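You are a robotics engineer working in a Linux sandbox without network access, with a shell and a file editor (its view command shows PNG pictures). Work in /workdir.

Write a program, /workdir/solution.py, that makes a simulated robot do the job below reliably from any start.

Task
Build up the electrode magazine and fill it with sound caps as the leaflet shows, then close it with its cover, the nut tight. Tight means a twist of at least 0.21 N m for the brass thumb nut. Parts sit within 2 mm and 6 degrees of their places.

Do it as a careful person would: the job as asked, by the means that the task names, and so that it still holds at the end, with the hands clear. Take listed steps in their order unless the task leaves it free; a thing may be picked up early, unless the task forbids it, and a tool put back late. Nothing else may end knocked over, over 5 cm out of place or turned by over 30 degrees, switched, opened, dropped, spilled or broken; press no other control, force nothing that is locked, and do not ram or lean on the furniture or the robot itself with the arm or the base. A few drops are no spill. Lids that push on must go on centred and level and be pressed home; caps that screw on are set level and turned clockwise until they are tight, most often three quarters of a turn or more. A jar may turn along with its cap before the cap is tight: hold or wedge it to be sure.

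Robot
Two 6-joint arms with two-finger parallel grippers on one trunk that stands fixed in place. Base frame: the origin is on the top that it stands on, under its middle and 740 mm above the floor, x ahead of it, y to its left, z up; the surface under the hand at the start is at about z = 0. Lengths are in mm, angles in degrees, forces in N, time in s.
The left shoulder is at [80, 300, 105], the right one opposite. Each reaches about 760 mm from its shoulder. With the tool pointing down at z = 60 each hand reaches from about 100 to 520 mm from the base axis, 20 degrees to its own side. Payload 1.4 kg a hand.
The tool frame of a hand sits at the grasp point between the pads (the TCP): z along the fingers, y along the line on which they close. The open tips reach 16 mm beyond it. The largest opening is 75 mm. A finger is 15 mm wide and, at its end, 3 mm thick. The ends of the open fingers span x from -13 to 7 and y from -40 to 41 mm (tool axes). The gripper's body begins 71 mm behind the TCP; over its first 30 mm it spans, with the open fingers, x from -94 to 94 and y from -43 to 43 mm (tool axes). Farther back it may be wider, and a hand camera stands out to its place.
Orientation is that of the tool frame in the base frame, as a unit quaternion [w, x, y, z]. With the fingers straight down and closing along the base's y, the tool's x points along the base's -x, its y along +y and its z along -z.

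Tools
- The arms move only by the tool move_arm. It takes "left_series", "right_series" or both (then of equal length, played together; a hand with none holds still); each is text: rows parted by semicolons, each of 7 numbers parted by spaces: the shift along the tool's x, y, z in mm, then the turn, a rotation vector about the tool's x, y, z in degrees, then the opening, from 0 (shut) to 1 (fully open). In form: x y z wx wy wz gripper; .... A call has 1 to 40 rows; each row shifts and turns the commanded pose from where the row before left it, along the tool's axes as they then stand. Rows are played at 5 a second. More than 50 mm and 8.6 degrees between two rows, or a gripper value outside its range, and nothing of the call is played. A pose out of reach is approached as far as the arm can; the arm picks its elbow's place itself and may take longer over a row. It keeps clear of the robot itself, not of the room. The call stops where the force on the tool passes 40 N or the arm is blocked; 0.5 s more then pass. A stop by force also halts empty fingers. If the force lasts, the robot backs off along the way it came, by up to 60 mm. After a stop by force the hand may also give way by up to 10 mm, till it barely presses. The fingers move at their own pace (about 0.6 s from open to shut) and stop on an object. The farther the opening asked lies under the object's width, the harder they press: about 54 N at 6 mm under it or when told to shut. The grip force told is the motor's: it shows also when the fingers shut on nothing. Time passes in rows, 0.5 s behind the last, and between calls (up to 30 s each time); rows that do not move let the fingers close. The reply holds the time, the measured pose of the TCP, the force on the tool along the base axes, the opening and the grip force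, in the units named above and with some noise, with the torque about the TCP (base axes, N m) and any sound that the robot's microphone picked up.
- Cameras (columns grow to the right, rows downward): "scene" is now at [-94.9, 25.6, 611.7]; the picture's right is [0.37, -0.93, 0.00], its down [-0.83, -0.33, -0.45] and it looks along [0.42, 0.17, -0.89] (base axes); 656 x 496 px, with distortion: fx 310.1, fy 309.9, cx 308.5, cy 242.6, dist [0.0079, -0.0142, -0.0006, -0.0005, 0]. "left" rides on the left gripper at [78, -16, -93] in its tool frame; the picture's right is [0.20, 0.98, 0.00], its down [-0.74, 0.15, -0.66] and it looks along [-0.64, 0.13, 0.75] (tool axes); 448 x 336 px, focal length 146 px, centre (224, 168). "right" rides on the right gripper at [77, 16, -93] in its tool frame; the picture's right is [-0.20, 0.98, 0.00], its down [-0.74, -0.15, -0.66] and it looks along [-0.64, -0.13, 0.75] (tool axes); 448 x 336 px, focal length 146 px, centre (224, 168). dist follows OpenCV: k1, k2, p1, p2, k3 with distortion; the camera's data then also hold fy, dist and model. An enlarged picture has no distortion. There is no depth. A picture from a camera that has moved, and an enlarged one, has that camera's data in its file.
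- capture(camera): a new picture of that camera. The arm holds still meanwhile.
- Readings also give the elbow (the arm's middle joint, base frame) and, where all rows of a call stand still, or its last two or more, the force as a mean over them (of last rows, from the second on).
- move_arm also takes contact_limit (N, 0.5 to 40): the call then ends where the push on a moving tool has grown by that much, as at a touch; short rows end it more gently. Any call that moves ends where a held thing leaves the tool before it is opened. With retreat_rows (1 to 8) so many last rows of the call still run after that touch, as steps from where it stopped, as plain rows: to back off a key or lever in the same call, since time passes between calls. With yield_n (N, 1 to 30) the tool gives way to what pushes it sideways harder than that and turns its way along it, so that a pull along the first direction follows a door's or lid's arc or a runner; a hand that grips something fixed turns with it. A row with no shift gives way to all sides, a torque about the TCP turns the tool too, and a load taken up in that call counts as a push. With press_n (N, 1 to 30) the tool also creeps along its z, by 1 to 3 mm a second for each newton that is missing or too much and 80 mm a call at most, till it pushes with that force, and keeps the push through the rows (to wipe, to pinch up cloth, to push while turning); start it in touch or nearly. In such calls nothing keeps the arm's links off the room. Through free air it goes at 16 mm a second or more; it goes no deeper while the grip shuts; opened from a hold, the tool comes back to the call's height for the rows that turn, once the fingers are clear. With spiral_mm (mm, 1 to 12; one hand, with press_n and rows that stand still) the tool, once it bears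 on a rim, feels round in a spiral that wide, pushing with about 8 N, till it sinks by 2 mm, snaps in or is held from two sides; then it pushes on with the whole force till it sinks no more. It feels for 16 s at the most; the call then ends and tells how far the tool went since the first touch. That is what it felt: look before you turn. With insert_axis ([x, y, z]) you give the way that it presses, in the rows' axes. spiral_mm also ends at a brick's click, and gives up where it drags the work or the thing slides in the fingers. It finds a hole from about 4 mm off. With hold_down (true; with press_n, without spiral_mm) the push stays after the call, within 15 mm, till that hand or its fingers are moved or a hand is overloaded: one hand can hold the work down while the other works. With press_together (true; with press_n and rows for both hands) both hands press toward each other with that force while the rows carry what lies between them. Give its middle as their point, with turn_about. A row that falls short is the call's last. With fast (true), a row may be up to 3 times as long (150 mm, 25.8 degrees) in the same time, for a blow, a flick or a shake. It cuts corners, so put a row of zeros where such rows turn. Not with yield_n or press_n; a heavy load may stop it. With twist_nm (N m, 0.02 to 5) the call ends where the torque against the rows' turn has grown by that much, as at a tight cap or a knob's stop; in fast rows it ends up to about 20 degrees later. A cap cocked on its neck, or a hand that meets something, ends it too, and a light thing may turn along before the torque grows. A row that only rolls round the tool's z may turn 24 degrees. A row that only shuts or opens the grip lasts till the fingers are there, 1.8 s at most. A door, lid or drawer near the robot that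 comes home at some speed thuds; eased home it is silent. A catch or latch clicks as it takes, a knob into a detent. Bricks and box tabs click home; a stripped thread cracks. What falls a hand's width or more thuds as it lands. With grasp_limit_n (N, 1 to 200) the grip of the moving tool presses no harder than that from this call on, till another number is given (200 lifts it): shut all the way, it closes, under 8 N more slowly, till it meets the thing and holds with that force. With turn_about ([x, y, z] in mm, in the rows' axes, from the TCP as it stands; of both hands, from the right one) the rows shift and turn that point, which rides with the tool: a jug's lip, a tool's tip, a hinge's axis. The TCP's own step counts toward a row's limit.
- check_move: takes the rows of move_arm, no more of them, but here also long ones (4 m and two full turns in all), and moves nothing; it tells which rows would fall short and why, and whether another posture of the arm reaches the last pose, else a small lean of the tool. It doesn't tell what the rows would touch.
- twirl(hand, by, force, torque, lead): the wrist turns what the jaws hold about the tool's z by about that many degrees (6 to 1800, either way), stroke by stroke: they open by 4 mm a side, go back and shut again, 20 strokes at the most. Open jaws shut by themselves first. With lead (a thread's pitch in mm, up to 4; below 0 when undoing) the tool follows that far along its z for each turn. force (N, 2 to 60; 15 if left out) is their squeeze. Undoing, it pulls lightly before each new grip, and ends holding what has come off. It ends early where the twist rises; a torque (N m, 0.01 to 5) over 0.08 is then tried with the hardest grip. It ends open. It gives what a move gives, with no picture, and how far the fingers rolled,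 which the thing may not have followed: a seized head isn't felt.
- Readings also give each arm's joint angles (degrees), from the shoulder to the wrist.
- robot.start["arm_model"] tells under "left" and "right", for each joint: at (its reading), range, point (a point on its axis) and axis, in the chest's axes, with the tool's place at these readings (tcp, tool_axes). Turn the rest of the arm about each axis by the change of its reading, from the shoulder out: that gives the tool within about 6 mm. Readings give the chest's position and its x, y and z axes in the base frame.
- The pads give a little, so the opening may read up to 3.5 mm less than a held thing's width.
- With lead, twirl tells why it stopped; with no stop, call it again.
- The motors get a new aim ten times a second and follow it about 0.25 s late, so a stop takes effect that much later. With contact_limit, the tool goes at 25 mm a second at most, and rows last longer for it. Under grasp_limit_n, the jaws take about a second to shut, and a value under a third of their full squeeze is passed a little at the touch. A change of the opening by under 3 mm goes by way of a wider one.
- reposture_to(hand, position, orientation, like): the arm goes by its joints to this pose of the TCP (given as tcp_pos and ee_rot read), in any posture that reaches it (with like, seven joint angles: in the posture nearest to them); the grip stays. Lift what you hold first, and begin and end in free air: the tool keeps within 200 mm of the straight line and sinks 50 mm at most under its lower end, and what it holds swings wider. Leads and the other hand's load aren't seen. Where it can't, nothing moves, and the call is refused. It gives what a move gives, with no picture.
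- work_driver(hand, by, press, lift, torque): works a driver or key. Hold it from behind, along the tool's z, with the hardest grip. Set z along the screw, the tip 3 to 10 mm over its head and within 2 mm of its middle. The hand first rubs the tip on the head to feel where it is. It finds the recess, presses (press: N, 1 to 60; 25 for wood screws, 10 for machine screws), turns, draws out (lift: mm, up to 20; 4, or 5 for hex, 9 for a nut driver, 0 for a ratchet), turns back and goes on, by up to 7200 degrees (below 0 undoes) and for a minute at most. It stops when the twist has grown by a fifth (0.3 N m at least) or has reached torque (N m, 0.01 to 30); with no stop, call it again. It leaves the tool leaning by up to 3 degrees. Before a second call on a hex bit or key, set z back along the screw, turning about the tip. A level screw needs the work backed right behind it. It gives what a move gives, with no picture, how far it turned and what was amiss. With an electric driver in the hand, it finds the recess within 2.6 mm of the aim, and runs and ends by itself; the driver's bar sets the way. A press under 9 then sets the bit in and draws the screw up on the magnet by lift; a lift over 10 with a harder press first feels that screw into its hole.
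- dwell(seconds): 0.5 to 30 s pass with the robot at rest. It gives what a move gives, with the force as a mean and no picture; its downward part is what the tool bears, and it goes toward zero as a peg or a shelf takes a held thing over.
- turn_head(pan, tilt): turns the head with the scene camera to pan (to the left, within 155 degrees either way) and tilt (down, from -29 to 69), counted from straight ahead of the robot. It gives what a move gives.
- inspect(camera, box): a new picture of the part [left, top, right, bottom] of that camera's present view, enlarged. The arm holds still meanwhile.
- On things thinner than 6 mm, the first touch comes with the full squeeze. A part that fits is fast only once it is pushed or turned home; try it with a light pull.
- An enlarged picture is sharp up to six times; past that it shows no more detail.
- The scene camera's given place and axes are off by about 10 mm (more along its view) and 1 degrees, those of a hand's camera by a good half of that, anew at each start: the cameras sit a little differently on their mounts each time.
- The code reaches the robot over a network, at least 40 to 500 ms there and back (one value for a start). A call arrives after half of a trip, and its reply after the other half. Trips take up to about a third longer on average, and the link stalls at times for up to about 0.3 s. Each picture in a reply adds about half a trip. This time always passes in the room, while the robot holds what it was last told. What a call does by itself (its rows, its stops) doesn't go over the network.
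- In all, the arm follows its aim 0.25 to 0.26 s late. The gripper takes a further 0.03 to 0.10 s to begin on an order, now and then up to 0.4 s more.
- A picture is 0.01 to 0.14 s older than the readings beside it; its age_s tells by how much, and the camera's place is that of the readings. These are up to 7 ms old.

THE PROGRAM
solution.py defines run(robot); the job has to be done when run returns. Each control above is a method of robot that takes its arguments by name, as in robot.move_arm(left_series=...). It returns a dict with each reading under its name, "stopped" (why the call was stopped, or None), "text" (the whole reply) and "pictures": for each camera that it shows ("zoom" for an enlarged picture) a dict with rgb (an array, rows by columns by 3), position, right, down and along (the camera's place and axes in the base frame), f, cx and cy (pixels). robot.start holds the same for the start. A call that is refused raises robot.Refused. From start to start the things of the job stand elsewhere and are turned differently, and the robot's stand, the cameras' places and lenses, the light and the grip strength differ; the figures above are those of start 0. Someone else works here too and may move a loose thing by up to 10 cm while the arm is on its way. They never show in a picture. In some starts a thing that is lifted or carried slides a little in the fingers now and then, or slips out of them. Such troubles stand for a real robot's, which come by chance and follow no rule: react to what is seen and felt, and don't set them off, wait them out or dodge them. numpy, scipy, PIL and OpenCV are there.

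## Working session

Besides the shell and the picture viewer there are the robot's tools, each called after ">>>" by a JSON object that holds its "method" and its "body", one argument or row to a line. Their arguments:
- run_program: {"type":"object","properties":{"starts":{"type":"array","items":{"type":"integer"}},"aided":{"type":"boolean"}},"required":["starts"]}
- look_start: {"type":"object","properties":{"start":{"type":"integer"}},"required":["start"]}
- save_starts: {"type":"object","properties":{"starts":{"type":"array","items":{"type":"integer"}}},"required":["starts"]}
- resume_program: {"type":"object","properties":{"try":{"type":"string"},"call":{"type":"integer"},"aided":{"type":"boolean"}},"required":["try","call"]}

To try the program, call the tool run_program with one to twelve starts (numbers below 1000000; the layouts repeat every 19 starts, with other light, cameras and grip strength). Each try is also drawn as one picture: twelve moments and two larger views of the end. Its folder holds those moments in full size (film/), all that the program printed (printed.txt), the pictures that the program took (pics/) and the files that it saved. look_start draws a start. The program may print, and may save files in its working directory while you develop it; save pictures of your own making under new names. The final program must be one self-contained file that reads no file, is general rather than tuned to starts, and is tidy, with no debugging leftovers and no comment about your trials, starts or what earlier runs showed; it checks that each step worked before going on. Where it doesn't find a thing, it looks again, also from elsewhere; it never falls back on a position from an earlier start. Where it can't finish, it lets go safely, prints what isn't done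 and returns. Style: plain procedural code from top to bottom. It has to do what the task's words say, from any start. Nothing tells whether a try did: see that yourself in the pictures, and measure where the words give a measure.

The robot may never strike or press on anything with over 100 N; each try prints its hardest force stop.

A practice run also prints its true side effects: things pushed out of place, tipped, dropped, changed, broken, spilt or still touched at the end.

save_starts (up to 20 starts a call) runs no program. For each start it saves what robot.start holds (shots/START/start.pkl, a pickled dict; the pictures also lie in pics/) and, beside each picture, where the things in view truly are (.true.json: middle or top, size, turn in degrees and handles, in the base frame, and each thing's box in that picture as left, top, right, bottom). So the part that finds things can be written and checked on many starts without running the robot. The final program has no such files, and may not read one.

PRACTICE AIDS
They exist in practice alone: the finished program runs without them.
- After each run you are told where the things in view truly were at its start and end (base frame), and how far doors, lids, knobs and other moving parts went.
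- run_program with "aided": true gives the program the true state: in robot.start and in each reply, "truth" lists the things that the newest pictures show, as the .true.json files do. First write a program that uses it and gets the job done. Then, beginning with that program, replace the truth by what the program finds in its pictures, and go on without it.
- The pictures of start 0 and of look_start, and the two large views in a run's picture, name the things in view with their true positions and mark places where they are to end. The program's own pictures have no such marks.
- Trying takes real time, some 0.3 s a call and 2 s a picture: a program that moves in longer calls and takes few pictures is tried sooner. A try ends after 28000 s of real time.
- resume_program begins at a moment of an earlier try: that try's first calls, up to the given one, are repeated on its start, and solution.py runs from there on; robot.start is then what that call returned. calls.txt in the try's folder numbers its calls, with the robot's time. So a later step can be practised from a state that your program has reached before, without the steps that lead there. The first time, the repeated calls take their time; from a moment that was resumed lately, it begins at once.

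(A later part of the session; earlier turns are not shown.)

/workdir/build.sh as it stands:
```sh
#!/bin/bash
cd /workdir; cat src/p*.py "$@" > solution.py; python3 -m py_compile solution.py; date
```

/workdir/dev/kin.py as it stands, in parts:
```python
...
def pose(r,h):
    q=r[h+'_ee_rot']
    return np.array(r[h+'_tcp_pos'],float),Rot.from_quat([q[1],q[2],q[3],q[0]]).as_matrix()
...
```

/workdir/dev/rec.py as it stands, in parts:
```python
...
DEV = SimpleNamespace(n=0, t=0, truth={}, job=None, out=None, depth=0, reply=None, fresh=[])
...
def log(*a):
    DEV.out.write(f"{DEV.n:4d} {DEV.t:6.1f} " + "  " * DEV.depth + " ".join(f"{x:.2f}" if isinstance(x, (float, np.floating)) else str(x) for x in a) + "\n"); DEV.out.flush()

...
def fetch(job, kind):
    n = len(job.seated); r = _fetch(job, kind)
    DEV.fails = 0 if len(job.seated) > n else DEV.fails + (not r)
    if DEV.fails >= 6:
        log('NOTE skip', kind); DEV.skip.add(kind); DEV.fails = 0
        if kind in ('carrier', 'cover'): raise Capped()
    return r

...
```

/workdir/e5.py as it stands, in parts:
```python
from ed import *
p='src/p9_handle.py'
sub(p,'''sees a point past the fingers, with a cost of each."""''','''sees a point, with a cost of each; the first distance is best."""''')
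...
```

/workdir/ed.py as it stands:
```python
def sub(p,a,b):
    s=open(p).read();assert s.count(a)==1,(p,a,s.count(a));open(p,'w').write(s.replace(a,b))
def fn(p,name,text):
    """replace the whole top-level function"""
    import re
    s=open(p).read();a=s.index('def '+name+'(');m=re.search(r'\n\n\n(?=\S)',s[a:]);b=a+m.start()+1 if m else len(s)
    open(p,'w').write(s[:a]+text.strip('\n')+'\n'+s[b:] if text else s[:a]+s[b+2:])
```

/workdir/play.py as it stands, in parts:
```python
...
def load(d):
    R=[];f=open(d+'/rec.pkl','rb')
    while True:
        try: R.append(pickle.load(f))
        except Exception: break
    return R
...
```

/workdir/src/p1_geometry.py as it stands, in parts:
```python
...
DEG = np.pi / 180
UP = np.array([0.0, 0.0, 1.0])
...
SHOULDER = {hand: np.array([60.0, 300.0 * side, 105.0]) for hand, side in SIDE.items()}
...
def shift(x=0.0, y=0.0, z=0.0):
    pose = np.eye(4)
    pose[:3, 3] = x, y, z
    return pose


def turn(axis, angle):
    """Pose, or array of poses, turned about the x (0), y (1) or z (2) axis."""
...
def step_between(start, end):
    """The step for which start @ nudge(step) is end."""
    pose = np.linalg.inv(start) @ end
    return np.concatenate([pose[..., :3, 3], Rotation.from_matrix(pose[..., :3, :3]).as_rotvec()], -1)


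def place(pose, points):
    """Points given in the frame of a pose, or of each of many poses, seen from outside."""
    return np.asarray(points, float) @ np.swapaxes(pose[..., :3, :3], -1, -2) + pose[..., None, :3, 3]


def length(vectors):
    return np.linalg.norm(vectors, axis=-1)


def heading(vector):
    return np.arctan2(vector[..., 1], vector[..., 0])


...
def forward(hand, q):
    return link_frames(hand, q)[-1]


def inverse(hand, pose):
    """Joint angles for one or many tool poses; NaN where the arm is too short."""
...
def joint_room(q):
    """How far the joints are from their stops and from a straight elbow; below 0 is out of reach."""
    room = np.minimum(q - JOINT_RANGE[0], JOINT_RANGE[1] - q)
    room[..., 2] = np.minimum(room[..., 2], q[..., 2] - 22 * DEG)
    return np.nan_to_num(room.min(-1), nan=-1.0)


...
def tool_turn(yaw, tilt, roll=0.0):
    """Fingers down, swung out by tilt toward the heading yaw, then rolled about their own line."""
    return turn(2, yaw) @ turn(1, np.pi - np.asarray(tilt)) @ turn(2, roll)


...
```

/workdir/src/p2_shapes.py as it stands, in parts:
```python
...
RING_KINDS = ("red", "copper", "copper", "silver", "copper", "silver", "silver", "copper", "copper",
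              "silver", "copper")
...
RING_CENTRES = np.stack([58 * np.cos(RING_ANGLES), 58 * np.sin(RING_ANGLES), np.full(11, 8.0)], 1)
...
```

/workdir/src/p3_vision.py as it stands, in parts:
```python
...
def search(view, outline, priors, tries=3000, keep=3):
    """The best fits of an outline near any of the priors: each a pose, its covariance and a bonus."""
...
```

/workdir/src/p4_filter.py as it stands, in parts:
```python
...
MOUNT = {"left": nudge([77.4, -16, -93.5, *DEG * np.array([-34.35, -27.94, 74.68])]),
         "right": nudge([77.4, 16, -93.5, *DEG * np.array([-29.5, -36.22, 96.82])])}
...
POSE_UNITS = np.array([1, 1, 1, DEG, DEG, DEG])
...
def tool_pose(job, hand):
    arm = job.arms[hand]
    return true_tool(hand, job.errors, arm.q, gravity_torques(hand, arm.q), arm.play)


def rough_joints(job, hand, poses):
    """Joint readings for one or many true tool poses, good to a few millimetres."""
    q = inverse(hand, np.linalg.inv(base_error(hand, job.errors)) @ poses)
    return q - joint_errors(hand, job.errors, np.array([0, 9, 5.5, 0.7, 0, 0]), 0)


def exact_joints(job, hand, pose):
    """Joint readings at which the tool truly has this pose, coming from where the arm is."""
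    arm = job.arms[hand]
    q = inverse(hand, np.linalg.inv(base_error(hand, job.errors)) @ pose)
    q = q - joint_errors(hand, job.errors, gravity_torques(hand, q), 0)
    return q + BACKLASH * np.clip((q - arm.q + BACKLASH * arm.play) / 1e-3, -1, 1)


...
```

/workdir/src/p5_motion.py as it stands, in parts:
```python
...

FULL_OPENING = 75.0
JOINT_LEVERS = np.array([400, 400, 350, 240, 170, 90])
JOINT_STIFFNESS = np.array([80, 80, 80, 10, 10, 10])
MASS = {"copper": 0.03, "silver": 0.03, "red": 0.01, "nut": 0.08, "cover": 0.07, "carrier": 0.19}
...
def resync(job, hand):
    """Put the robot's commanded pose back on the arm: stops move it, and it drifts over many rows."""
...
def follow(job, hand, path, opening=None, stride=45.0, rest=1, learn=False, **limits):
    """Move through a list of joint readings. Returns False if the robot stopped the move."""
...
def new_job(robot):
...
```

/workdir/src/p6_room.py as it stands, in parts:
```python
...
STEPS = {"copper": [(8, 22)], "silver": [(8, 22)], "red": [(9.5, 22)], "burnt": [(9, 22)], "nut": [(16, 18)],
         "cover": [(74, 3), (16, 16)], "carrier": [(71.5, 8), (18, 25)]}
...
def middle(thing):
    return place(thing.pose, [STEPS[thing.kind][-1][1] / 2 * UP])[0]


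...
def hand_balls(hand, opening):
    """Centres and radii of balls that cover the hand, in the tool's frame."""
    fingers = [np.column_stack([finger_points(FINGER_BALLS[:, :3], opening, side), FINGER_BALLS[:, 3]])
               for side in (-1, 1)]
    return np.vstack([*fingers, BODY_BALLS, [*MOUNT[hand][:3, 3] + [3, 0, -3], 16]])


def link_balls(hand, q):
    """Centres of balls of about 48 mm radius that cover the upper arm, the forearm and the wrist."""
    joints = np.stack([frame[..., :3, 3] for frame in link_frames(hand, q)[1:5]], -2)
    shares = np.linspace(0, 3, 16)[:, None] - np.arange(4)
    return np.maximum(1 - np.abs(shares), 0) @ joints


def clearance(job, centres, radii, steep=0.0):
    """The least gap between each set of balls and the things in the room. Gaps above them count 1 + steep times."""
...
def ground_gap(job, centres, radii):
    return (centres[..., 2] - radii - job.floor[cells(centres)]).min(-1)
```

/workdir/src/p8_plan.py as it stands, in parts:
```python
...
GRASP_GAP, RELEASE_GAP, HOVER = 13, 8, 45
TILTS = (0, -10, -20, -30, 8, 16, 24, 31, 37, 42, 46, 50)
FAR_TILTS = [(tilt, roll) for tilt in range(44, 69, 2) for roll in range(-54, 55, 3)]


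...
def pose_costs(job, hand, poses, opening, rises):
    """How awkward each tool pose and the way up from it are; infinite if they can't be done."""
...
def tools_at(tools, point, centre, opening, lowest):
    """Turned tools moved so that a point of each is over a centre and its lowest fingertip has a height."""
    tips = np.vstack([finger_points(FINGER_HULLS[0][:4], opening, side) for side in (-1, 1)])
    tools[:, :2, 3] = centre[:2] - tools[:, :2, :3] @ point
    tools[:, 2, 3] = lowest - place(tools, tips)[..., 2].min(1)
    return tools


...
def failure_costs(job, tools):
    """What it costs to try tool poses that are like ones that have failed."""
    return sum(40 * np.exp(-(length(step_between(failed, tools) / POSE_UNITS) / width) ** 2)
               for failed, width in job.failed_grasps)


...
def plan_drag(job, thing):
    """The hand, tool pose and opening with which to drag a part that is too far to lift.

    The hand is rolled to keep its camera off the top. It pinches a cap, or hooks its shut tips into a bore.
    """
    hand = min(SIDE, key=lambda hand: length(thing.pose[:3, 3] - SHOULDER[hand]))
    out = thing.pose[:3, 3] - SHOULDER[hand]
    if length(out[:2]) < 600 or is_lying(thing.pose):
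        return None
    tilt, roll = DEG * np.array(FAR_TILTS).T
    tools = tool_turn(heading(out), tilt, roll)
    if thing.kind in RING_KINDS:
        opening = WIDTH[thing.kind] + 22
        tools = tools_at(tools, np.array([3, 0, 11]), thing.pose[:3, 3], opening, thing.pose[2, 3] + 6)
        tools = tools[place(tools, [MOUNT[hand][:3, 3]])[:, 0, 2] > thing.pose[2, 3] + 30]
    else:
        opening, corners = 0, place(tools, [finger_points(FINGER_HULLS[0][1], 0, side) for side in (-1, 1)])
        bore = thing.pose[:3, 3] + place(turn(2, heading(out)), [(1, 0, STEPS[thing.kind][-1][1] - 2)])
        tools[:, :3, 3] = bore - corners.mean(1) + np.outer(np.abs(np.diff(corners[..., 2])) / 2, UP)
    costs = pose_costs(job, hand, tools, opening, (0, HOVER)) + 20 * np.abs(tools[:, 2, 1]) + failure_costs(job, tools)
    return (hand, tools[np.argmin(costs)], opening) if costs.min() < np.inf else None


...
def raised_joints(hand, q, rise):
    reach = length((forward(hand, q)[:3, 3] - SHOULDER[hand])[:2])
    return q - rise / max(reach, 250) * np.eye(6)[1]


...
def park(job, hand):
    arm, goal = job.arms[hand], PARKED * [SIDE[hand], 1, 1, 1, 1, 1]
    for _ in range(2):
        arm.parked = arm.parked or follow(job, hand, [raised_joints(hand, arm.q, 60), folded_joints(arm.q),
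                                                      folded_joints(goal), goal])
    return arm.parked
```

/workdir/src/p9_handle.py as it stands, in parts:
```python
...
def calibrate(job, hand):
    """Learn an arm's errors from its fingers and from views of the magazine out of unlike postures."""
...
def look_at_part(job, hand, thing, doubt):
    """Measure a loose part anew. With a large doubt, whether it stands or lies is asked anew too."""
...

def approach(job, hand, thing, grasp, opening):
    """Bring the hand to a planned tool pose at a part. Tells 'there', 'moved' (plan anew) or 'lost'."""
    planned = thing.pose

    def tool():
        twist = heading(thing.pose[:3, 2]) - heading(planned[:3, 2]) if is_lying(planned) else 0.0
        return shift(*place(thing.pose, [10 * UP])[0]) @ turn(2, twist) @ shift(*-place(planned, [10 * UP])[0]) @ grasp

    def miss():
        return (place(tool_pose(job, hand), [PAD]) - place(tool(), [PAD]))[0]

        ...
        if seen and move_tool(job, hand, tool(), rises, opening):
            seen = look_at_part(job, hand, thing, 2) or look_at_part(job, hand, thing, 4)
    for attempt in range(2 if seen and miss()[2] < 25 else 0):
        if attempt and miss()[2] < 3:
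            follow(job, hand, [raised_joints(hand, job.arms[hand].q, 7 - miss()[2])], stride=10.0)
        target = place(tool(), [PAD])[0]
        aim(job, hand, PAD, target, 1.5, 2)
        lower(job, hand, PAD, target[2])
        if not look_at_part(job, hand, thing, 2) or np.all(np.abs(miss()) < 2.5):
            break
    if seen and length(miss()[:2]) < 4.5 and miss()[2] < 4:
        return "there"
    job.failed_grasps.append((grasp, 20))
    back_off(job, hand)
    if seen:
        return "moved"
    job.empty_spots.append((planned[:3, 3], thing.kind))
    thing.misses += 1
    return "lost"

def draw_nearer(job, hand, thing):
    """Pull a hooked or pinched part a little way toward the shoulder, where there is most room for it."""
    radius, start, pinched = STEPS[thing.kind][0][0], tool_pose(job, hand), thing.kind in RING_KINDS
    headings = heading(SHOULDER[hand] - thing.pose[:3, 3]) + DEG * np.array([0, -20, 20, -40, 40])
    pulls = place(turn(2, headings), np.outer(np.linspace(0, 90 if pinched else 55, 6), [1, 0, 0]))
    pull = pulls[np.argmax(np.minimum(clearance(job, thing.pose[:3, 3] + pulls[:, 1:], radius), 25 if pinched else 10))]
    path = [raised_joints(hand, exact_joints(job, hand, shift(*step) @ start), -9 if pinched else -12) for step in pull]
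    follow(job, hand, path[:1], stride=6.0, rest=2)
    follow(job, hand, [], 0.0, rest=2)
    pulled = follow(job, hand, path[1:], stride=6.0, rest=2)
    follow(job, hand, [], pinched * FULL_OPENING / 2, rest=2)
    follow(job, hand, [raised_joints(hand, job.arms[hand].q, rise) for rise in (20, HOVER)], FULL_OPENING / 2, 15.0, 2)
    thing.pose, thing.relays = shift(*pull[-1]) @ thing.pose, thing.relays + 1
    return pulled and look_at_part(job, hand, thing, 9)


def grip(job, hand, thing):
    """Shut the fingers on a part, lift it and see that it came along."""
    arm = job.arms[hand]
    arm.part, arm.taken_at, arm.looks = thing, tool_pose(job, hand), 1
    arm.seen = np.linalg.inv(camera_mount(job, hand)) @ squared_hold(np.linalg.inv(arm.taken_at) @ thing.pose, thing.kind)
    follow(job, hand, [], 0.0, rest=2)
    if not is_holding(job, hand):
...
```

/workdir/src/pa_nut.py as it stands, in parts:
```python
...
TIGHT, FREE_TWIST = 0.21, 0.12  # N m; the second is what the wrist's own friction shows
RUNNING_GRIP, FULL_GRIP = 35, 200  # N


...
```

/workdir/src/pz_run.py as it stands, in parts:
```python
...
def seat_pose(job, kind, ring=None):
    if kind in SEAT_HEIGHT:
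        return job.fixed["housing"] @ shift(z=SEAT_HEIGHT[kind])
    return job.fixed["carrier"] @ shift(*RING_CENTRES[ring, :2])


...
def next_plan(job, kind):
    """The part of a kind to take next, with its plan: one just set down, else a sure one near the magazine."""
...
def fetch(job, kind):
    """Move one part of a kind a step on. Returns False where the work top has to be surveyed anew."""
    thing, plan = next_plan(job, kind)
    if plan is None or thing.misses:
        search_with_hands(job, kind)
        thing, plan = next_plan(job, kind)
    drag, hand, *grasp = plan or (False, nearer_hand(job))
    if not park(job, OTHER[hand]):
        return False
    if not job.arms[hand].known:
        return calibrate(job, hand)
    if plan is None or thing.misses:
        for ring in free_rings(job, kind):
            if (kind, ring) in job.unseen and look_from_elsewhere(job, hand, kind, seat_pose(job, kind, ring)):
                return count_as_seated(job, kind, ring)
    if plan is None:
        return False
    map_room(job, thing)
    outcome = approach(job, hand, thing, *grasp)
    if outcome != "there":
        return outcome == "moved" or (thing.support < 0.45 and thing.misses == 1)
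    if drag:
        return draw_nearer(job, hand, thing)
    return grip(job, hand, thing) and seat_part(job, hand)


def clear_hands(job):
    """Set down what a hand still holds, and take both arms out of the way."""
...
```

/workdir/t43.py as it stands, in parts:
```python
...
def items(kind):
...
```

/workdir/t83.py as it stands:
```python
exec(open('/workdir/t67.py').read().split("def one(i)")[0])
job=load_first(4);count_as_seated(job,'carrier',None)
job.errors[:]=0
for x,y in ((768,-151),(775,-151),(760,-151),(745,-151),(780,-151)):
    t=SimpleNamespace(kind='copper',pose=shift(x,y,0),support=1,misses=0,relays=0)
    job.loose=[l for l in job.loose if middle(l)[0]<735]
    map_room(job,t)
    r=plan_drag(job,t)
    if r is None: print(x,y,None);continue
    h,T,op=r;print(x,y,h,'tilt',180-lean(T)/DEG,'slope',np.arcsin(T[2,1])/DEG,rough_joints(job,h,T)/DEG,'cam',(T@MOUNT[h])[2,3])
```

```bash
cd /workdir && cat >> t83.py <<'E'
t=SimpleNamespace(kind='copper',pose=shift(775,-151,0),support=1,misses=0,relays=0);hand='right'
for tilt in (60,62,64,66):
  for roll in (36,42,48,54):
    tools=tools_at(tool_turn(heading(t.pose[:3,3]-SHOULDER[hand]),DEG*np.array([tilt]),DEG*np.array([roll])),np.array([3,0,11]),t.pose[:3,3],38,6)
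    balls=hand_balls(hand,38);c=place(tools,balls[:,:3]);q=rough_joints(job,hand,tools)
    print(tilt,roll,q/DEG,(tools[0]@MOUNT[hand])[2,3].round(1),clearance(job,c,balls[:,3]+3*(balls[:,3]>10),1.5),ground_gap(job,c,balls[:,3]+2*(balls[:,3]>10)),clearance(job,link_balls(hand,np.nan_to_num(q))[:,5:],48),pose_costs(job,hand,tools,38,(0,HOVER)))
E
python3 t83.py | tail -16
```

```text
60 36 [[ 9.12   nan   nan   nan -2.3  34.67]] 30.8 [2.6] [7.06] [163.43] [inf]
60 42 [[ 8.74   nan   nan   nan -2.62 40.48]] 37.5 [1.54] [7.08] [163.43] [inf]
60 48 [[ 8.4  77.53 22.62 19.9  -2.92 46.31]] 44.4 [9.73] [7.08] [69.06] [5.89]
60 54 [[ 8.09 75.51 27.23 17.31 -3.19 52.16]] 51.5 [26.49] [7.06] [75.79] [2.9]
62 36 [[ 9.1  74.79 28.99 14.25 -2.36 34.74]] 26.8 [1.42] [7.05] [73.83] [10.17]
62 42 [[ 8.72 73.83 31.23 12.98 -2.69 40.57]] 33.7 [-1.13] [7.07] [77.34] [inf]
62 48 [[ 8.38 72.9  33.51 11.63 -3.   46.4 ]] 40.7 [1.93] [7.07] [79.66] [7.88]
62 54 [[ 8.06 72.02 35.82 10.21 -3.27 52.26]] 48.0 [17.39] [7.05] [78.07] [2.02]
64 36 [[ 9.08 71.59 37.02  7.42 -2.42 34.82]] 22.9 [1.] [4.02] [78.14] [11.72]
64 42 [[ 8.7  71.04 38.43  6.56 -2.76 40.65]] 29.8 [-3.28] [7.06] [78.09] [inf]
64 48 [[ 8.35 70.48 39.98  5.58 -3.07 46.5 ]] 37.0 [-1.34] [7.06] [75.87] [inf]
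64 54 [[ 8.04 69.93 41.64  4.48 -3.35 52.36]] 44.4 [8.59] [7.04] [72.73] [2.61]
66 36 [[ 9.06 69.6  42.65  1.77 -2.47 34.9 ]] 18.9 [1.] [-0.09] [74.89] [inf]
66 42 [[ 8.68 69.23 43.71  1.09 -2.82 40.74]] 26.0 [-4.65] [7.05] [72.63] [inf]
66 48 [[ 8.33 68.86 44.9   0.28 -3.14 46.6 ]] 33.3 [-4.36] [7.05] [70.18] [inf]
66 54 [[ 8.02 68.5  46.19 -0.64 -3.43 52.47]] 40.8 [0.38] [7.02] [67.47] [inf]
```

```bash
cd /workdir && cat >> t83.py <<'E'
print([(l.kind,middle(l).round().tolist()) for l in job.loose]); print(job.fixed['housing'][:3,3])
im=np.clip(job.ground*8,0,255).astype(np.uint8)
for lv,d in job.room.items(): im[(d==0)&(im==0)]=150
cv2.imwrite('/workdir/pics/a.png',im[::-1,::-1])
E
python3 t83.py | tail -2; grep -m1 "survey ->" runs/033_start23/log.txt | cut -c1-900; grep -m1 "survey ->" runs/033_start24/log.txt | cut -c1-900
```

```text
[('carrier', [150.0, -188.0, 13.0]), ('cover', [279.0, 173.0, 8.0]), ('copper', [322.0, -334.0, 11.0]), ('copper', [231.0, -284.0, 11.0]), ('copper', [542.0, -313.0, 15.0]), ('copper', [274.0, -221.0, 11.0]), ('copper', [509.0, -120.0, 11.0]), ('nut', [544.0, -40.0, 9.0]), ('red', [541.0, -419.0, 15.0]), ('silver', [675.0, -464.0, 11.0]), ('silver', [276.0, -274.0, 11.0]), ('silver', [649.0, -90.0, 11.0]), ('silver', [522.0, -494.0, 11.0]), ('burnt', [561.0, -363.0, 15.0]), ('burnt', [528.0, -261.0, 15.0])]
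[ 390.25 -170.85   -0.  ]
  31   44.0 survey -> True housing [ 389.3 -168.6   -0. ] carrier [ 149 -182   13]  1.00; cover [272 175   8]  1.00; copper [ 539 -313   15]  0.87; copper [ 229 -279   11]  0.85; copper [ 318 -330   11]  0.85; copper [ 272 -217   11]  0.85; copper [ 764 -166   11]  0.84; copper [ 509 -120   11]  0.83; nut [545 -40   9]  0.79; red [ 533 -417   15]  0.77; silver [ 274 -270   11]  0.68; silver [ 669 -466   11]  0.67; silver [649 -92  11]  0.57; burnt [ 557 -363   15]  0.54; burnt [ 525 -261   15]  0.54; silver [ 517 -494   11]  0.52
  64   77.9 survey -> True housing [ 320.3 -229.7   -0. ] carrier [167 -16  13]  1.00; cover [285 227   8]  1.00; copper [ 338 -539   15]  0.85; copper [ 186 -201   11]  0.84; copper [ 266 -460   15]  0.83; copper [ 491 -361   11]  0.82; copper [ 506 -117   11]  0.81; nut [469  23   9]  0.77; red [ 495 -259   11]  0.68; silver [ 453 -418   11]  0.57; silver [ 255 -389   15]  0.56; burnt [ 327 -393   15]  0.56; burnt [ 295 -496   15]  0.56; silver [ 198 -650   11]  0.46; silver [ 583 -189    8] L 0.45; silver [599  15   8] L 0.43; silver [ 435 -305   11]  0.41; silver [ 584 -164    8] L 0.41; silver [749   7   7] L 0.41; silver [ 569 -369    8] L 0.39; silver [ -45 -664    8] L 0.39
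```

View /workdir/runs/033_start23/film/04_121s.png

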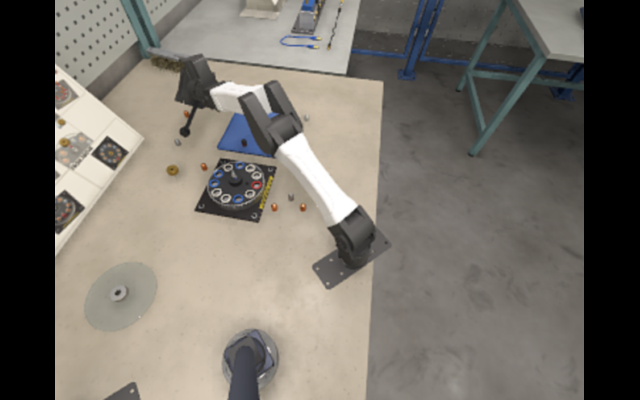

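```bash
cd /workdir && python3 - <<'E'
from ed import *
sub('src/p8_plan.py','''FAR_TILTS = [(tilt, roll) for tilt in range(44, 69, 2) for roll in range(-54, 55, 3)]
''','')
sub('src/p8_plan.py','''    tilt, roll = DEG * np.array(FAR_TILTS).T
    tools = tool_turn(heading(out), tilt, roll)
''','''    yaw, tilt, roll = DEG * np.mgrid[-8:9:4, 44:69:2, -54:55:3].reshape(3, -1)
    tools = tool_turn(heading(out) + yaw, tilt, roll)
''')
sub('src/p8_plan.py','''    costs = pose_costs(job, hand, tools, opening, (0, HOVER)) + 20 * np.abs(tools[:, 2, 1]) + failure_costs(job, tools)
''','''    costs = pose_costs(job, hand, tools, opening, (0, HOVER)) + failure_costs(job, tools)
    costs += 20 * np.abs(tools[:, 2, 1]) + np.abs(heading(tools[:, :3, 2]) - heading(out)) / (16 * DEG)
''')
sub('src/p9_handle.py','def approach(job, hand, thing, grasp, opening):','def approach(job, hand, thing, grasp, opening, slack):')
sub('src/p9_handle.py','''    """Bring the hand to a planned tool pose at a part. Tells 'there', 'moved' (plan anew) or 'lost'."""''',
'''    """Bring the hand to a tool pose at a part, or at most slack above. Tells 'there', 'moved' (plan anew) or 'lost'."""''')
sub('src/p9_handle.py','''np.all(np.abs(miss()) < 2.5):''','''np.all(np.abs(miss()) < [2.5, 2.5, slack - 1.5]):''')
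sub('src/p9_handle.py','''miss()[2] < 4:''','''miss()[2] < slack:''')
sub('src/pz_run.py','''approach(job, hand, thing, *grasp)''','''approach(job, hand, thing, *grasp, 12 if drag and kind in RING_KINDS else 4)''')
fn('src/p9_handle.py','draw_nearer','''
def draw_nearer(job, hand, thing):
    """Pull a hooked or pinched part a little way toward the shoulder, where there is most room for it.

    The soft arm is sent below its place, so that the hook stays in, or the lower finger stays on the top.
    """
    radius, start, pinched = STEPS[thing.kind][0][0], tool_pose(job, hand), thing.kind in RING_KINDS
    headings = heading(SHOULDER[hand] - thing.pose[:3, 3]) + DEG * np.array([0, -20, 20, -40, 40])
    pulls = place(turn(2, headings), np.outer(np.linspace(0, 80 if pinched else 55, 6), [1, 0, 0]))
    gaps = np.minimum(clearance(job, thing.pose[:3, 3] + pulls[:, 1:], radius),
                      clearance(job, (start @ MOUNT[hand])[:3, 3] - 10 * UP + pulls[:, 1:], 16))
    pull = pulls[np.argmax(np.minimum(gaps, 20 if pinched else 10))]
    sink = start[2, 3] - thing.pose[2, 3] + 4 if pinched else 12
    path = [raised_joints(hand, exact_joints(job, hand, shift(*step) @ start), -sink) for step in pull]
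    follow(job, hand, [raised_joints(hand, job.arms[hand].q, -sink)], stride=6.0, rest=2)
    follow(job, hand, [], 0.0, rest=6, grasp_limit_n=PINCH_GRIP if pinched else FULL_GRIP)
    pulled = follow(job, hand, path[1:], stride=6.0, rest=2)
    follow(job, hand, [], pinched * FULL_OPENING / 2, rest=2, grasp_limit_n=FULL_GRIP)
    follow(job, hand, [raised_joints(hand, job.arms[hand].q, rise) for rise in (20, HOVER)], FULL_OPENING / 2, 15.0, 2)
    thing.pose, thing.relays = shift(*pull[-1]) @ thing.pose, thing.relays + 1
    return pulled and look_at_part(job, hand, thing, 9)
''')
sub('src/pa_nut.py','''RUNNING_GRIP, FULL_GRIP = 35, 200  # N
''','')
sub('src/p5_motion.py','''FULL_OPENING = 75.0
''','''FULL_OPENING = 75.0
PINCH_GRIP, RUNNING_GRIP, FULL_GRIP = 5, 35, 200  # N
''')
E
cat > dev/far.py <<'E'


import re
def explore(robot):
    job = new_job(robot); hand = 'right'; arm = job.arms[hand]
    park(job, 'left')
    q0 = inverse(hand, shift(200, -430, 120) @ tool_turn(-43 * DEG, -20 * DEG))
    follow(job, hand, [q0], 29.0); resync(job, hand)
    out = np.array([np.cos(-43 * DEG), np.sin(-43 * DEG), 0])
    for z in (-8, 7, 22, 37, 52):
        for tilt in (-10, -20, -30, -38, -45):
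            row = []
            for dy in (-45, -30, -15, 0, 15, 30, 45):
                R = tool_turn((-43 + dy) * DEG, tilt * DEG)
                rs = np.linspace(150, 42, 37)
                T = np.array([shift(*(SHOULDER[hand] * [1, 1, 0] + r * out + z * UP)) @ R @ shift(z=-16) for r in rs])
                ok = joint_room(inverse(hand, T)) > 0
                if not ok[0]: row.append('   --  '); continue
                n = len(ok) if ok.all() else np.argmin(ok)
                q = np.linspace(arm.command, inverse(hand, T[0]), 4)[:-1]
                P = np.concatenate([forward(hand, q), T[:n]])
                steps = step_between(P[:-1], P[1:]) / POSE_UNITS
                text = job.robot.check_move(right_series=';'.join(' '.join(f'{v:.3f}' for v in (*s, 29 / 75)) for s in steps))['text']
                m = re.search(r'fall short: row (\d+).*?\(row \d+: ([^;]*)', text)
                row.append(f'{rs[n-1]:4.0f}j  ' if not m else f'{rs[max(int(m[1]) - 4, 0)]:4.0f}{"b" if "body" in m[2] else "?"}  ')
            log('LIMIT z', z, 'tilt', tilt, ''.join(row))

_survey3 = survey
def survey(job):
    r = _survey3(job)
    for t in job.loose:
        if t.kind == 'copper' and length((middle(t) - SHOULDER['right'])[:2]) < 560: t.kind = 'burnt'
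    return r

def real_run(robot):
    p = robot.start['truth']
    if any('housing' in t['name'] and t['centre'][1] < -200 for t in p): return explore(robot)
    job = new_job(robot); clear_hands(job); survey(job); calibrate(job, 'right')
    job.seated.append(SimpleNamespace(kind='carrier', ring=None, pose=seat_pose(job, 'carrier')))
    globals()['seat_pose'] = lambda job, kind, ring=None: job.fixed['housing'] @ shift(z=24) @ shift(*RING_CENTRES[ring, :2])
    for _ in range(6):
        thing, plan = next_plan(job, 'copper')
        if plan is None or not plan[0]:
            log('NOTE done', plan is not None); break
        if not fetch(job, 'copper'):
            clear_hands(job); survey(job)
DEV.cap, DEV.wall = 330, 420
E
grep -n "housing\|magazine" runs/033_start24/printed.txt | head -3; python3 - <<'E'
from play import *
R=load('/workdir/runs/033_start24');print([(t['name'],t['centre']) for t in R[0][2]['truth']])
R=load('/workdir/runs/033_start23');print([(t['name'],t['centre']) for t in R[0][2]['truth']])
E
./build.sh dev/rec.py dev/far.py; python3 t83.py | head -5
```

```text
[('black cap carrier', [168.0, -23.0, 13.0]), ('red end stop', [488.0, -274.0, 11.0]), ('domed copper cap', [183.0, -209.0, 11.0]), ('pointed silver cap', [248.0, -398.0, 16.0]), ('domed copper cap', [326.0, -550.0, 15.0]), ('pointed silver cap', [445.0, -434.0, 12.0]), ('pointed silver cap', [184.0, -658.0, 12.0]), ('domed copper cap', [483.0, -376.0, 11.0]), ('domed copper cap', [256.0, -470.0, 15.0]), ('pointed silver cap', [429.0, -319.0, 12.0]), ('domed copper cap', [504.0, -133.0, 11.0]), ('clear magazine cover', [292.0, 218.0, 8.0]), ('brass thumb nut', [471.0, 9.0, 9.0]), ('burnt welding cap', [284.0, -507.0, 14.0]), ('blue cap tray', [305.0, -479.0, 5.0]), ('burnt welding cap',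 [319.0, -405.0, 14.0])]
[('black cap carrier', [154.0, -177.0, 13.0]), ('red end stop', [543.0, -406.0, 15.0]), ('domed copper cap', [768.0, -151.0, 11.0]), ('domed copper cap', [512.0, -109.0, 11.0]), ('pointed silver cap', [652.0, -79.0, 12.0]), ('domed copper cap', [546.0, -301.0, 15.0]), ('pointed silver cap', [680.0, -453.0, 12.0]), ('pointed silver cap', [527.0, -483.0, 12.0]), ('domed copper cap', [235.0, -273.0, 11.0]), ('domed copper cap', [277.0, -210.0, 11.0]), ('pointed silver cap', [280.0, -264.0, 12.0]), ('domed copper cap', [325.0, -322.0, 11.0]), ('clear magazine cover', [271.0, 182.0, 8.0]), ('brass thumb nut', [547.0, -29.0, 9.0]), ('vacuum flask', [375.0, 530.0, 127.0]), ('leaflet', [654.0, 219.0, 133.0])]
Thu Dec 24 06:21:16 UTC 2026
768 -151 right tilt 62.000000000000014 slope 33.755974029612986 [ 8.06 71.78 35.11 11.33 -6.91 35.31] cam 30.215086672625503
775 -151 right tilt 63.999999999999986 slope 39.460296494683995 [  6.65  75.54  29.47  11.6  -11.78  39.16] cam 33.41003554648912
760 -151 right tilt 58.000000000000014 slope 27.508493402969844 [ 9.52 72.53 30.32 19.18 -2.12 31.67] cam 31.50680142676306
745 -151 right tilt 54.0 slope 19.211540523713023 [11.21 71.31 29.72 25.01  2.37 25.73] cam 30.83585012656274
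780 -151 right tilt 62.000000000000014 slope 45.587466268339426 [ 8.98 73.24 33.4  11.37  1.14 54.6 ] cam 48.014837636612334
```

```bash
cd /workdir && sed -i "s/if any('housing' in t\['name'\] and t\['centre'\]\[1\] < -200 for t in p)/if any('carrier' in t['name'] and t['centre'][1] > -100 for t in p)/" dev/far.py && ./build.sh dev/rec.py dev/far.py
```

```text
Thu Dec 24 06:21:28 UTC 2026
```

>>> {"method": "run_program", "body": {
  "starts": [4,23,42,61,80,99,5,24],
  "aided": true
}}

```text
start 4: the program ran to its end; ended at 214 s after 121 calls; force stops 0; side effects: none; picture: runs/034_start4/film.png
truly, at the start (base frame, mm): black cap carrier middle [154.0, -177.0, 13.0], turned -53.0 degrees; red end stop middle [543.0, -406.0, 15.0], turned 6.0 degrees; domed copper cap middle [768.0, -151.0, 11.0], turned -89.0 degrees; domed copper cap middle [512.0, -109.0, 11.0], turned -30.0 degrees; pointed silver cap middle [652.0, -79.0, 12.0], turned 70.0 degrees; domed copper cap middle [546.0, -301.0, 15.0], turned -41.0 degrees; pointed silver cap middle [680.0, -453.0, 12.0], turned -17.0 degrees; pointed silver cap middle [527.0, -483.0, 12.0], turned 65.0 degrees; domed copper cap middle [235.0, -273.0, 11.0], turned -167.0 degrees; domed copper cap middle [277.0, -210.0, 11.0], turned 57.0 degrees; pointed silver cap middle [280.0, -264.0, 12.0], turned 85.0 degrees; domed copper cap middle [325.0, -322.0, 11.0], turned 98.0 degrees; clear magazine cover middle [271.0, 182.0, 8.0], turned 140.0 degrees; brass thumb nut middle [547.0, -29.0, 9.0], turned 165.0 degrees; vacuum flask middle [375.0, 530.0, 127.0], turned -45.0 degrees; leaflet middle [654.0, 219.0, 133.0], turned -45.0 degrees
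truly, at the end (base frame, mm): black cap carrier middle [154.0, -177.0, 13.0], turned -53.0 degrees; domed copper cap middle [770.0, -134.0, 11.0], turned -98.0 degrees; domed copper cap middle [512.0, -109.0, 11.0], turned -30.0 degrees; pointed silver cap middle [651.0, -79.0, 12.0], turned 69.0 degrees; pointed silver cap middle [680.0, -453.0, 12.0], turned -17.0 degrees; pointed silver cap middle [527.0, -483.0, 12.0], turned 65.0 degrees; domed copper cap middle [235.0, -273.0, 11.0], turned -167.0 degrees; domed copper cap middle [277.0, -210.0, 11.0], turned 57.0 degrees; pointed silver cap middle [280.0, -264.0, 12.0], turned 85.0 degrees; clear magazine cover middle [271.0, 182.0, 8.0], turned 140.0 degrees; brass thumb nut middle [547.0, -29.0, 9.0], turned 165.0 degrees; burnt welding cap middle [532.0, -250.0, 14.0], turned -45.0 degrees; blue cap tray middle [566.0, -318.0, 5.0], turned -45.0 degrees; hand brush middle [1054.0, -233.0, 39.0], turned 33.0 degrees; leaflet middle [654.0, 219.0, 133.0], turned -45.0 degrees

start 23: the program ran to its end; ended at 143 s after 108 calls; force stops 0; side effects: none; picture: runs/034_start23/film.png
truly, at the start (base frame, mm): black cap carrier middle [154.0, -177.0, 13.0], turned -53.0 degrees; red end stop middle [543.0, -406.0, 15.0], turned 6.0 degrees; domed copper cap middle [768.0, -151.0, 11.0], turned -89.0 degrees; domed copper cap middle [512.0, -109.0, 11.0], turned -30.0 degrees; pointed silver cap middle [652.0, -79.0, 12.0], turned 70.0 degrees; domed copper cap middle [546.0, -301.0, 15.0], turned -41.0 degrees; pointed silver cap middle [680.0, -453.0, 12.0], turned -17.0 degrees; pointed silver cap middle [527.0, -483.0, 12.0], turned 65.0 degrees; domed copper cap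 middle [235.0, -273.0, 11.0], turned -167.0 degrees; domed copper cap middle [277.0, -210.0, 11.0], turned 57.0 degrees; pointed silver cap middle [280.0, -264.0, 12.0], turned 85.0 degrees; domed copper cap middle [325.0, -322.0, 11.0], turned 98.0 degrees; clear magazine cover middle [271.0, 182.0, 8.0], turned 140.0 degrees; brass thumb nut middle [547.0, -29.0, 9.0], turned 165.0 degrees; vacuum flask middle [375.0, 530.0, 127.0], turned -45.0 degrees; leaflet middle [654.0, 219.0, 133.0], turned -45.0 degrees
truly, at the end (base frame, mm): black cap carrier middle [154.0, -177.0, 13.0], turned -53.0 degrees; red end stop middle [543.0, -406.0, 15.0], turned 6.0 degrees; domed copper cap middle [766.0, -143.0, 8.0], turned -42.0 degrees; domed copper cap middle [512.0, -109.0, 11.0], turned -30.0 degrees; pointed silver cap middle [652.0, -79.0, 12.0], turned 70.0 degrees; domed copper cap middle [546.0, -301.0, 15.0], turned -41.0 degrees; pointed silver cap middle [680.0, -453.0, 12.0], turned -17.0 degrees; pointed silver cap middle [527.0, -483.0, 12.0], turned 65.0 degrees; domed copper cap middle [235.0, -273.0, 11.0], turned -167.0 degrees; domed copper cap middle [277.0, -210.0, 11.0], turned 57.0 degrees; pointed silver cap middle [280.0, -264.0, 12.0], turned 85.0 degrees; domed copper cap middle [325.0, -322.0, 11.0], turned 98.0 degrees; clear magazine cover middle [271.0, 182.0, 8.0], turned 140.0 degrees; brass thumb nut middle [547.0, -29.0, 9.0], turned 165.0 degrees

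start 42: the program ran to its end; ended at 95 s after 67 calls; force stops 0; side effects: none; picture: runs/034_start42/film.png
truly, at the start (base frame, mm): black cap carrier middle [154.0, -177.0, 13.0], turned -53.0 degrees; red end stop middle [543.0, -406.0, 15.0], turned 6.0 degrees; domed copper cap middle [768.0, -151.0, 11.0], turned -89.0 degrees; domed copper cap middle [512.0, -109.0, 11.0], turned -30.0 degrees; pointed silver cap middle [652.0, -79.0, 12.0], turned 70.0 degrees; domed copper cap middle [546.0, -301.0, 15.0], turned -41.0 degrees; pointed silver cap middle [680.0, -453.0, 12.0], turned -17.0 degrees; pointed silver cap middle [527.0, -483.0, 12.0], turned 65.0 degrees; domed copper cap middle [235.0, -273.0, 11.0], turned -167.0 degrees; domed copper cap middle [277.0, -210.0, 11.0], turned 57.0 degrees; pointed silver cap middle [280.0, -264.0, 12.0], turned 85.0 degrees; domed copper cap middle [325.0, -322.0, 11.0], turned 98.0 degrees; clear magazine cover middle [271.0, 182.0, 8.0], turned 140.0 degrees; brass thumb nut middle [547.0, -29.0, 9.0], turned 165.0 degrees; vacuum flask middle [375.0, 530.0, 127.0], turned -45.0 degrees; leaflet middle [654.0, 219.0, 133.0], turned -45.0 degrees
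truly, at the end (base frame, mm): black cap carrier middle [154.0, -177.0, 13.0], turned -53.0 degrees; domed copper cap middle [699.0, -156.0, 11.0], turned -87.0 degrees; domed copper cap middle [512.0, -109.0, 11.0], turned -30.0 degrees; pointed silver cap middle [652.0, -79.0, 12.0], turned 70.0 degrees; domed copper cap middle [546.0, -301.0, 15.0], turned -41.0 degrees; pointed silver cap middle [680.0, -453.0, 12.0], turned -17.0 degrees; domed copper cap middle [235.0, -273.0, 11.0], turned -167.0 degrees; domed copper cap middle [277.0, -210.0, 11.0], turned 57.0 degrees; pointed silver cap middle [280.0, -264.0, 12.0], turned 85.0 degrees; domed copper cap middle [325.0, -322.0, 11.0], turned 98.0 degrees; clear magazine cover middle [271.0, 182.0, 8.0], turned 140.0 degrees; brass thumb nut middle [547.0, -29.0, 9.0], turned 165.0 degrees; burnt welding cap middle [532.0, -250.0, 14.0], turned -45.0 degrees; blue cap tray middle [566.0, -318.0, 5.0], turned -45.0 degrees; leaflet middle [654.0, 219.0, 133.0], turned -45.0 degrees; hand brush middle [1054.0, -233.0, 39.0], turned 33.0 degrees

start 61: the program ran to its end; ended at 161 s after 125 calls; force stops 1, the hardest at 40 N; side effects: none; picture: runs/034_start61/film.png
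truly, at the start (base frame, mm): black cap carrier middle [154.0, -177.0, 13.0], turned -53.0 degrees; red end stop middle [543.0, -406.0, 15.0], turned 6.0 degrees; domed copper cap middle [768.0, -151.0, 11.0], turned -89.0 degrees; domed copper cap middle [512.0, -109.0, 11.0], turned -30.0 degrees; pointed silver cap middle [652.0, -79.0, 12.0], turned 70.0 degrees; domed copper cap middle [546.0, -301.0, 15.0], turned -41.0 degrees; pointed silver cap middle [680.0, -453.0, 12.0], turned -17.0 degrees; pointed silver cap middle [527.0, -483.0, 12.0], turned 65.0 degrees; domed copper cap middle [235.0, -273.0, 11.0], turned -167.0 degrees; domed copper cap middle [277.0, -210.0, 11.0], turned 57.0 degrees; pointed silver cap middle [280.0, -264.0, 12.0], turned 85.0 degrees; domed copper cap middle [325.0, -322.0, 11.0], turned 98.0 degrees; clear magazine cover middle [271.0, 182.0, 8.0], turned 140.0 degrees; brass thumb nut middle [547.0, -29.0, 9.0], turned 165.0 degrees; vacuum flask middle [375.0, 530.0, 127.0], turned -45.0 degrees; leaflet middle [654.0, 219.0, 133.0], turned -45.0 degrees
truly, at the end (base frame, mm): black cap carrier middle [154.0, -177.0, 13.0], turned -53.0 degrees; domed copper cap middle [767.0, -141.0, 11.0], turned -89.0 degrees; domed copper cap middle [512.0, -109.0, 11.0], turned -30.0 degrees; pointed silver cap middle [652.0, -79.0, 12.0], turned 70.0 degrees; pointed silver cap middle [680.0, -453.0, 12.0], turned -17.0 degrees; pointed silver cap middle [527.0, -483.0, 12.0], turned 65.0 degrees; domed copper cap middle [235.0, -273.0, 11.0], turned -167.0 degrees; domed copper cap middle [277.0, -210.0, 11.0], turned 57.0 degrees; pointed silver cap middle [280.0, -264.0, 12.0], turned 85.0 degrees; clear magazine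 cover middle [271.0, 182.0, 8.0], turned 140.0 degrees; brass thumb nut middle [547.0, -29.0, 9.0], turned 165.0 degrees; burnt welding cap middle [532.0, -250.0, 14.0], turned -45.0 degrees; blue cap tray middle [566.0, -318.0, 5.0], turned -45.0 degrees; hand brush middle [1054.0, -233.0, 39.0], turned 33.0 degrees; leaflet middle [654.0, 219.0, 133.0], turned -45.0 degrees

start 80: the program ran to its end; ended at 300 s after 211 calls; force stops 0; side effects: none; picture: runs/034_start80/film.png
truly, at the start (base frame, mm): black cap carrier middle [154.0, -177.0, 13.0], turned -53.0 degrees; red end stop middle [543.0, -406.0, 15.0], turned 6.0 degrees; domed copper cap middle [768.0, -151.0, 11.0], turned -89.0 degrees; domed copper cap middle [512.0, -109.0, 11.0], turned -30.0 degrees; pointed silver cap middle [652.0, -79.0, 12.0], turned 70.0 degrees; domed copper cap middle [546.0, -301.0, 15.0], turned -41.0 degrees; pointed silver cap middle [680.0, -453.0, 12.0], turned -17.0 degrees; pointed silver cap middle [527.0, -483.0, 12.0], turned 65.0 degrees; domed copper cap middle [235.0, -273.0, 11.0], turned -167.0 degrees; domed copper cap middle [277.0, -210.0, 11.0], turned 57.0 degrees; pointed silver cap middle [280.0, -264.0, 12.0], turned 85.0 degrees; domed copper cap middle [325.0, -322.0, 11.0], turned 98.0 degrees; clear magazine cover middle [271.0, 182.0, 8.0], turned 140.0 degrees; brass thumb nut middle [547.0, -29.0, 9.0], turned 165.0 degrees; vacuum flask middle [375.0, 530.0, 127.0], turned -45.0 degrees; leaflet middle [654.0, 219.0, 133.0], turned -45.0 degrees
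truly, at the end (base frame, mm): black cap carrier middle [154.0, -177.0, 13.0], turned -53.0 degrees; domed copper cap middle [766.0, -132.0, 11.0], turned -93.0 degrees; domed copper cap middle [512.0, -109.0, 11.0], turned -30.0 degrees; pointed silver cap middle [650.0, -80.0, 12.0], turned 70.0 degrees; domed copper cap middle [546.0, -301.0, 15.0], turned -41.0 degrees; domed copper cap middle [235.0, -273.0, 11.0], turned -167.0 degrees; domed copper cap middle [277.0, -210.0, 11.0], turned 57.0 degrees; pointed silver cap middle [280.0, -264.0, 12.0], turned 85.0 degrees; domed copper cap middle [325.0, -322.0, 11.0], turned 98.0 degrees; clear magazine cover middle [271.0, 182.0, 8.0], turned 140.0 degrees; brass thumb nut middle [547.0, -29.0, 9.0], turned 165.0 degrees; white spatter guard middle [-297.0, 424.0, 8.0], turned -45.0 degrees; burnt welding cap middle [532.0, -250.0, 14.0], turned -45.0 degrees; blue cap tray middle [566.0, -318.0, 5.0], turned -45.0 degrees; burnt welding cap middle [566.0, -352.0, 14.0], turned -45.0 degrees; hand brush middle [1054.0, -233.0, 39.0], turned 33.0 degrees

start 99: the program ran to its end; ended at 132 s after 109 calls; force stops 0; side effects: none; picture: runs/034_start99/film.png
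truly, at the start (base frame, mm): black cap carrier middle [154.0, -177.0, 13.0], turned -53.0 degrees; red end stop middle [543.0, -406.0, 15.0], turned 6.0 degrees; domed copper cap middle [768.0, -151.0, 11.0], turned -89.0 degrees; domed copper cap middle [512.0, -109.0, 11.0], turned -30.0 degrees; pointed silver cap middle [652.0, -79.0, 12.0], turned 70.0 degrees; domed copper cap middle [546.0, -301.0, 15.0], turned -41.0 degrees; pointed silver cap middle [680.0, -453.0, 12.0], turned -17.0 degrees; pointed silver cap middle [527.0, -483.0, 12.0], turned 65.0 degrees; domed copper cap middle [235.0, -273.0, 11.0], turned -167.0 degrees; domed copper cap middle [277.0, -210.0, 11.0], turned 57.0 degrees; pointed silver cap middle [280.0, -264.0, 12.0], turned 85.0 degrees; domed copper cap middle [325.0, -322.0, 11.0], turned 98.0 degrees; clear magazine cover middle [271.0, 182.0, 8.0], turned 140.0 degrees; brass thumb nut middle [547.0, -29.0, 9.0], turned 165.0 degrees; vacuum flask middle [375.0, 530.0, 127.0], turned -45.0 degrees; leaflet middle [654.0, 219.0, 133.0], turned -45.0 degrees
truly, at the end (base frame, mm): black cap carrier middle [154.0, -177.0, 13.0], turned -53.0 degrees; domed copper cap middle [699.0, -148.0, 11.0], turned -92.0 degrees; domed copper cap middle [512.0, -109.0, 11.0], turned -30.0 degrees; pointed silver cap middle [652.0, -79.0, 12.0], turned 70.0 degrees; domed copper cap middle [546.0, -301.0, 15.0], turned -41.0 degrees; pointed silver cap middle [680.0, -453.0, 12.0], turned -17.0 degrees; domed copper cap middle [235.0, -273.0, 11.0], turned -167.0 degrees; domed copper cap middle [277.0, -210.0, 11.0], turned 57.0 degrees; pointed silver cap middle [280.0, -264.0, 12.0], turned 85.0 degrees; domed copper cap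 middle [325.0, -322.0, 11.0], turned 98.0 degrees; clear magazine cover middle [271.0, 182.0, 8.0], turned 140.0 degrees; brass thumb nut middle [547.0, -29.0, 9.0], turned 165.0 degrees; white spatter guard middle [-297.0, 424.0, 8.0], turned -45.0 degrees; burnt welding cap middle [532.0, -250.0, 14.0], turned -45.0 degrees; blue cap tray middle [566.0, -318.0, 5.0], turned -45.0 degrees; leaflet middle [654.0, 219.0, 133.0], turned -45.0 degrees

start 5: the program ran to its end; ended at 64 s after 175 calls; force stops 0; side effects: none; picture: runs/034_start5/film.png
truly, at the start (base frame, mm): black cap carrier middle [168.0, -23.0, 13.0], turned -68.0 degrees; red end stop middle [488.0, -274.0, 11.0], turned 164.0 degrees; domed copper cap middle [183.0, -209.0, 11.0], turned 11.0 degrees; pointed silver cap middle [248.0, -398.0, 16.0], turned 45.0 degrees; domed copper cap middle [326.0, -550.0, 15.0], turned -127.0 degrees; pointed silver cap middle [445.0, -434.0, 12.0], turned -175.0 degrees; pointed silver cap middle [184.0, -658.0, 12.0], turned -83.0 degrees; domed copper cap middle [483.0, -376.0, 11.0], turned 154.0 degrees; domed copper cap middle [256.0, -470.0, 15.0], turned -128.0 degrees; pointed silver cap middle [429.0, -319.0, 12.0], turned 89.0 degrees; domed copper cap middle [504.0, -133.0, 11.0], turned 85.0 degrees; clear magazine cover middle [292.0, 218.0, 8.0], turned 11.0 degrees; brass thumb nut middle [471.0, 9.0, 9.0], turned 52.0 degrees; burnt welding cap middle [284.0, -507.0, 14.0], turned -82.0 degrees; blue cap tray middle [305.0, -479.0, 5.0], turned -82.0 degrees; burnt welding cap middle [319.0, -405.0, 14.0], turned -82.0 degrees
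truly, at the end (base frame, mm): black cap carrier middle [168.0, -23.0, 13.0], turned -68.0 degrees; red end stop middle [488.0, -274.0, 11.0], turned 164.0 degrees; domed copper cap middle [117.0, -353.0, 11.0], turned 0.0 degrees; domed copper cap middle [183.0, -209.0, 11.0], turned 11.0 degrees; pointed silver cap middle [248.0, -398.0, 16.0], turned 45.0 degrees; domed copper cap middle [326.0, -550.0, 15.0], turned -127.0 degrees; pointed silver cap middle [445.0, -434.0, 12.0], turned -175.0 degrees; pointed silver cap middle [184.0, -658.0, 12.0], turned -83.0 degrees; domed copper cap middle [483.0, -376.0, 11.0], turned 154.0 degrees; domed copper cap middle [256.0, -470.0, 15.0], turned -128.0 degrees; pointed silver cap middle [429.0, -319.0, 12.0], turned 89.0 degrees; domed copper cap middle [504.0, -133.0, 11.0], turned 85.0 degrees; clear magazine cover middle [292.0, 218.0, 8.0], turned 11.0 degrees; brass thumb nut middle [471.0, 9.0, 9.0], turned 52.0 degrees; burnt welding cap middle [284.0, -507.0, 14.0], turned -82.0 degrees; burnt welding cap middle [319.0, -405.0, 14.0], turned -82.0 degrees

start 24: the program ran to its end; ended at 40 s after 175 calls; force stops 0; side effects: none; picture: runs/034_start24/film.png
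truly, at the start (base frame, mm): black cap carrier middle [168.0, -23.0, 13.0], turned -68.0 degrees; red end stop middle [488.0, -274.0, 11.0], turned 164.0 degrees; domed copper cap middle [183.0, -209.0, 11.0], turned 11.0 degrees; pointed silver cap middle [248.0, -398.0, 16.0], turned 45.0 degrees; domed copper cap middle [326.0, -550.0, 15.0], turned -127.0 degrees; pointed silver cap middle [445.0, -434.0, 12.0], turned -175.0 degrees; pointed silver cap middle [184.0, -658.0, 12.0], turned -83.0 degrees; domed copper cap middle [483.0, -376.0, 11.0], turned 154.0 degrees; domed copper cap middle [256.0, -470.0, 15.0], turned -128.0 degrees; pointed silver cap middle [429.0, -319.0, 12.0], turned 89.0 degrees; domed copper cap middle [504.0, -133.0, 11.0], turned 85.0 degrees; clear magazine cover middle [292.0, 218.0, 8.0], turned 11.0 degrees; brass thumb nut middle [471.0, 9.0, 9.0], turned 52.0 degrees; burnt welding cap middle [284.0, -507.0, 14.0], turned -82.0 degrees; blue cap tray middle [305.0, -479.0, 5.0], turned -82.0 degrees; burnt welding cap middle [319.0, -405.0, 14.0], turned -82.0 degrees
truly, at the end (base frame, mm): black cap carrier middle [168.0, -23.0, 13.0], turned -68.0 degrees; red end stop middle [488.0, -274.0, 11.0], turned 164.0 degrees; domed copper cap middle [117.0, -353.0, 11.0], turned 0.0 degrees; domed copper cap middle [183.0, -209.0, 11.0], turned 11.0 degrees; pointed silver cap middle [248.0, -398.0, 16.0], turned 45.0 degrees; domed copper cap middle [326.0, -550.0, 15.0], turned -127.0 degrees; pointed silver cap middle [445.0, -434.0, 12.0], turned -175.0 degrees; pointed silver cap middle [184.0, -658.0, 12.0], turned -83.0 degrees; domed copper cap middle [483.0, -376.0, 11.0], turned 154.0 degrees; domed copper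 cap middle [256.0, -470.0, 15.0], turned -128.0 degrees; pointed silver cap middle [429.0, -319.0, 12.0], turned 89.0 degrees; domed copper cap middle [504.0, -133.0, 11.0], turned 85.0 degrees; clear magazine cover middle [292.0, 218.0, 8.0], turned 11.0 degrees; brass thumb nut middle [471.0, 9.0, 9.0], turned 52.0 degrees; burnt welding cap middle [284.0, -507.0, 14.0], turned -82.0 degrees; burnt welding cap middle [319.0, -405.0, 14.0], turned -82.0 degrees
```

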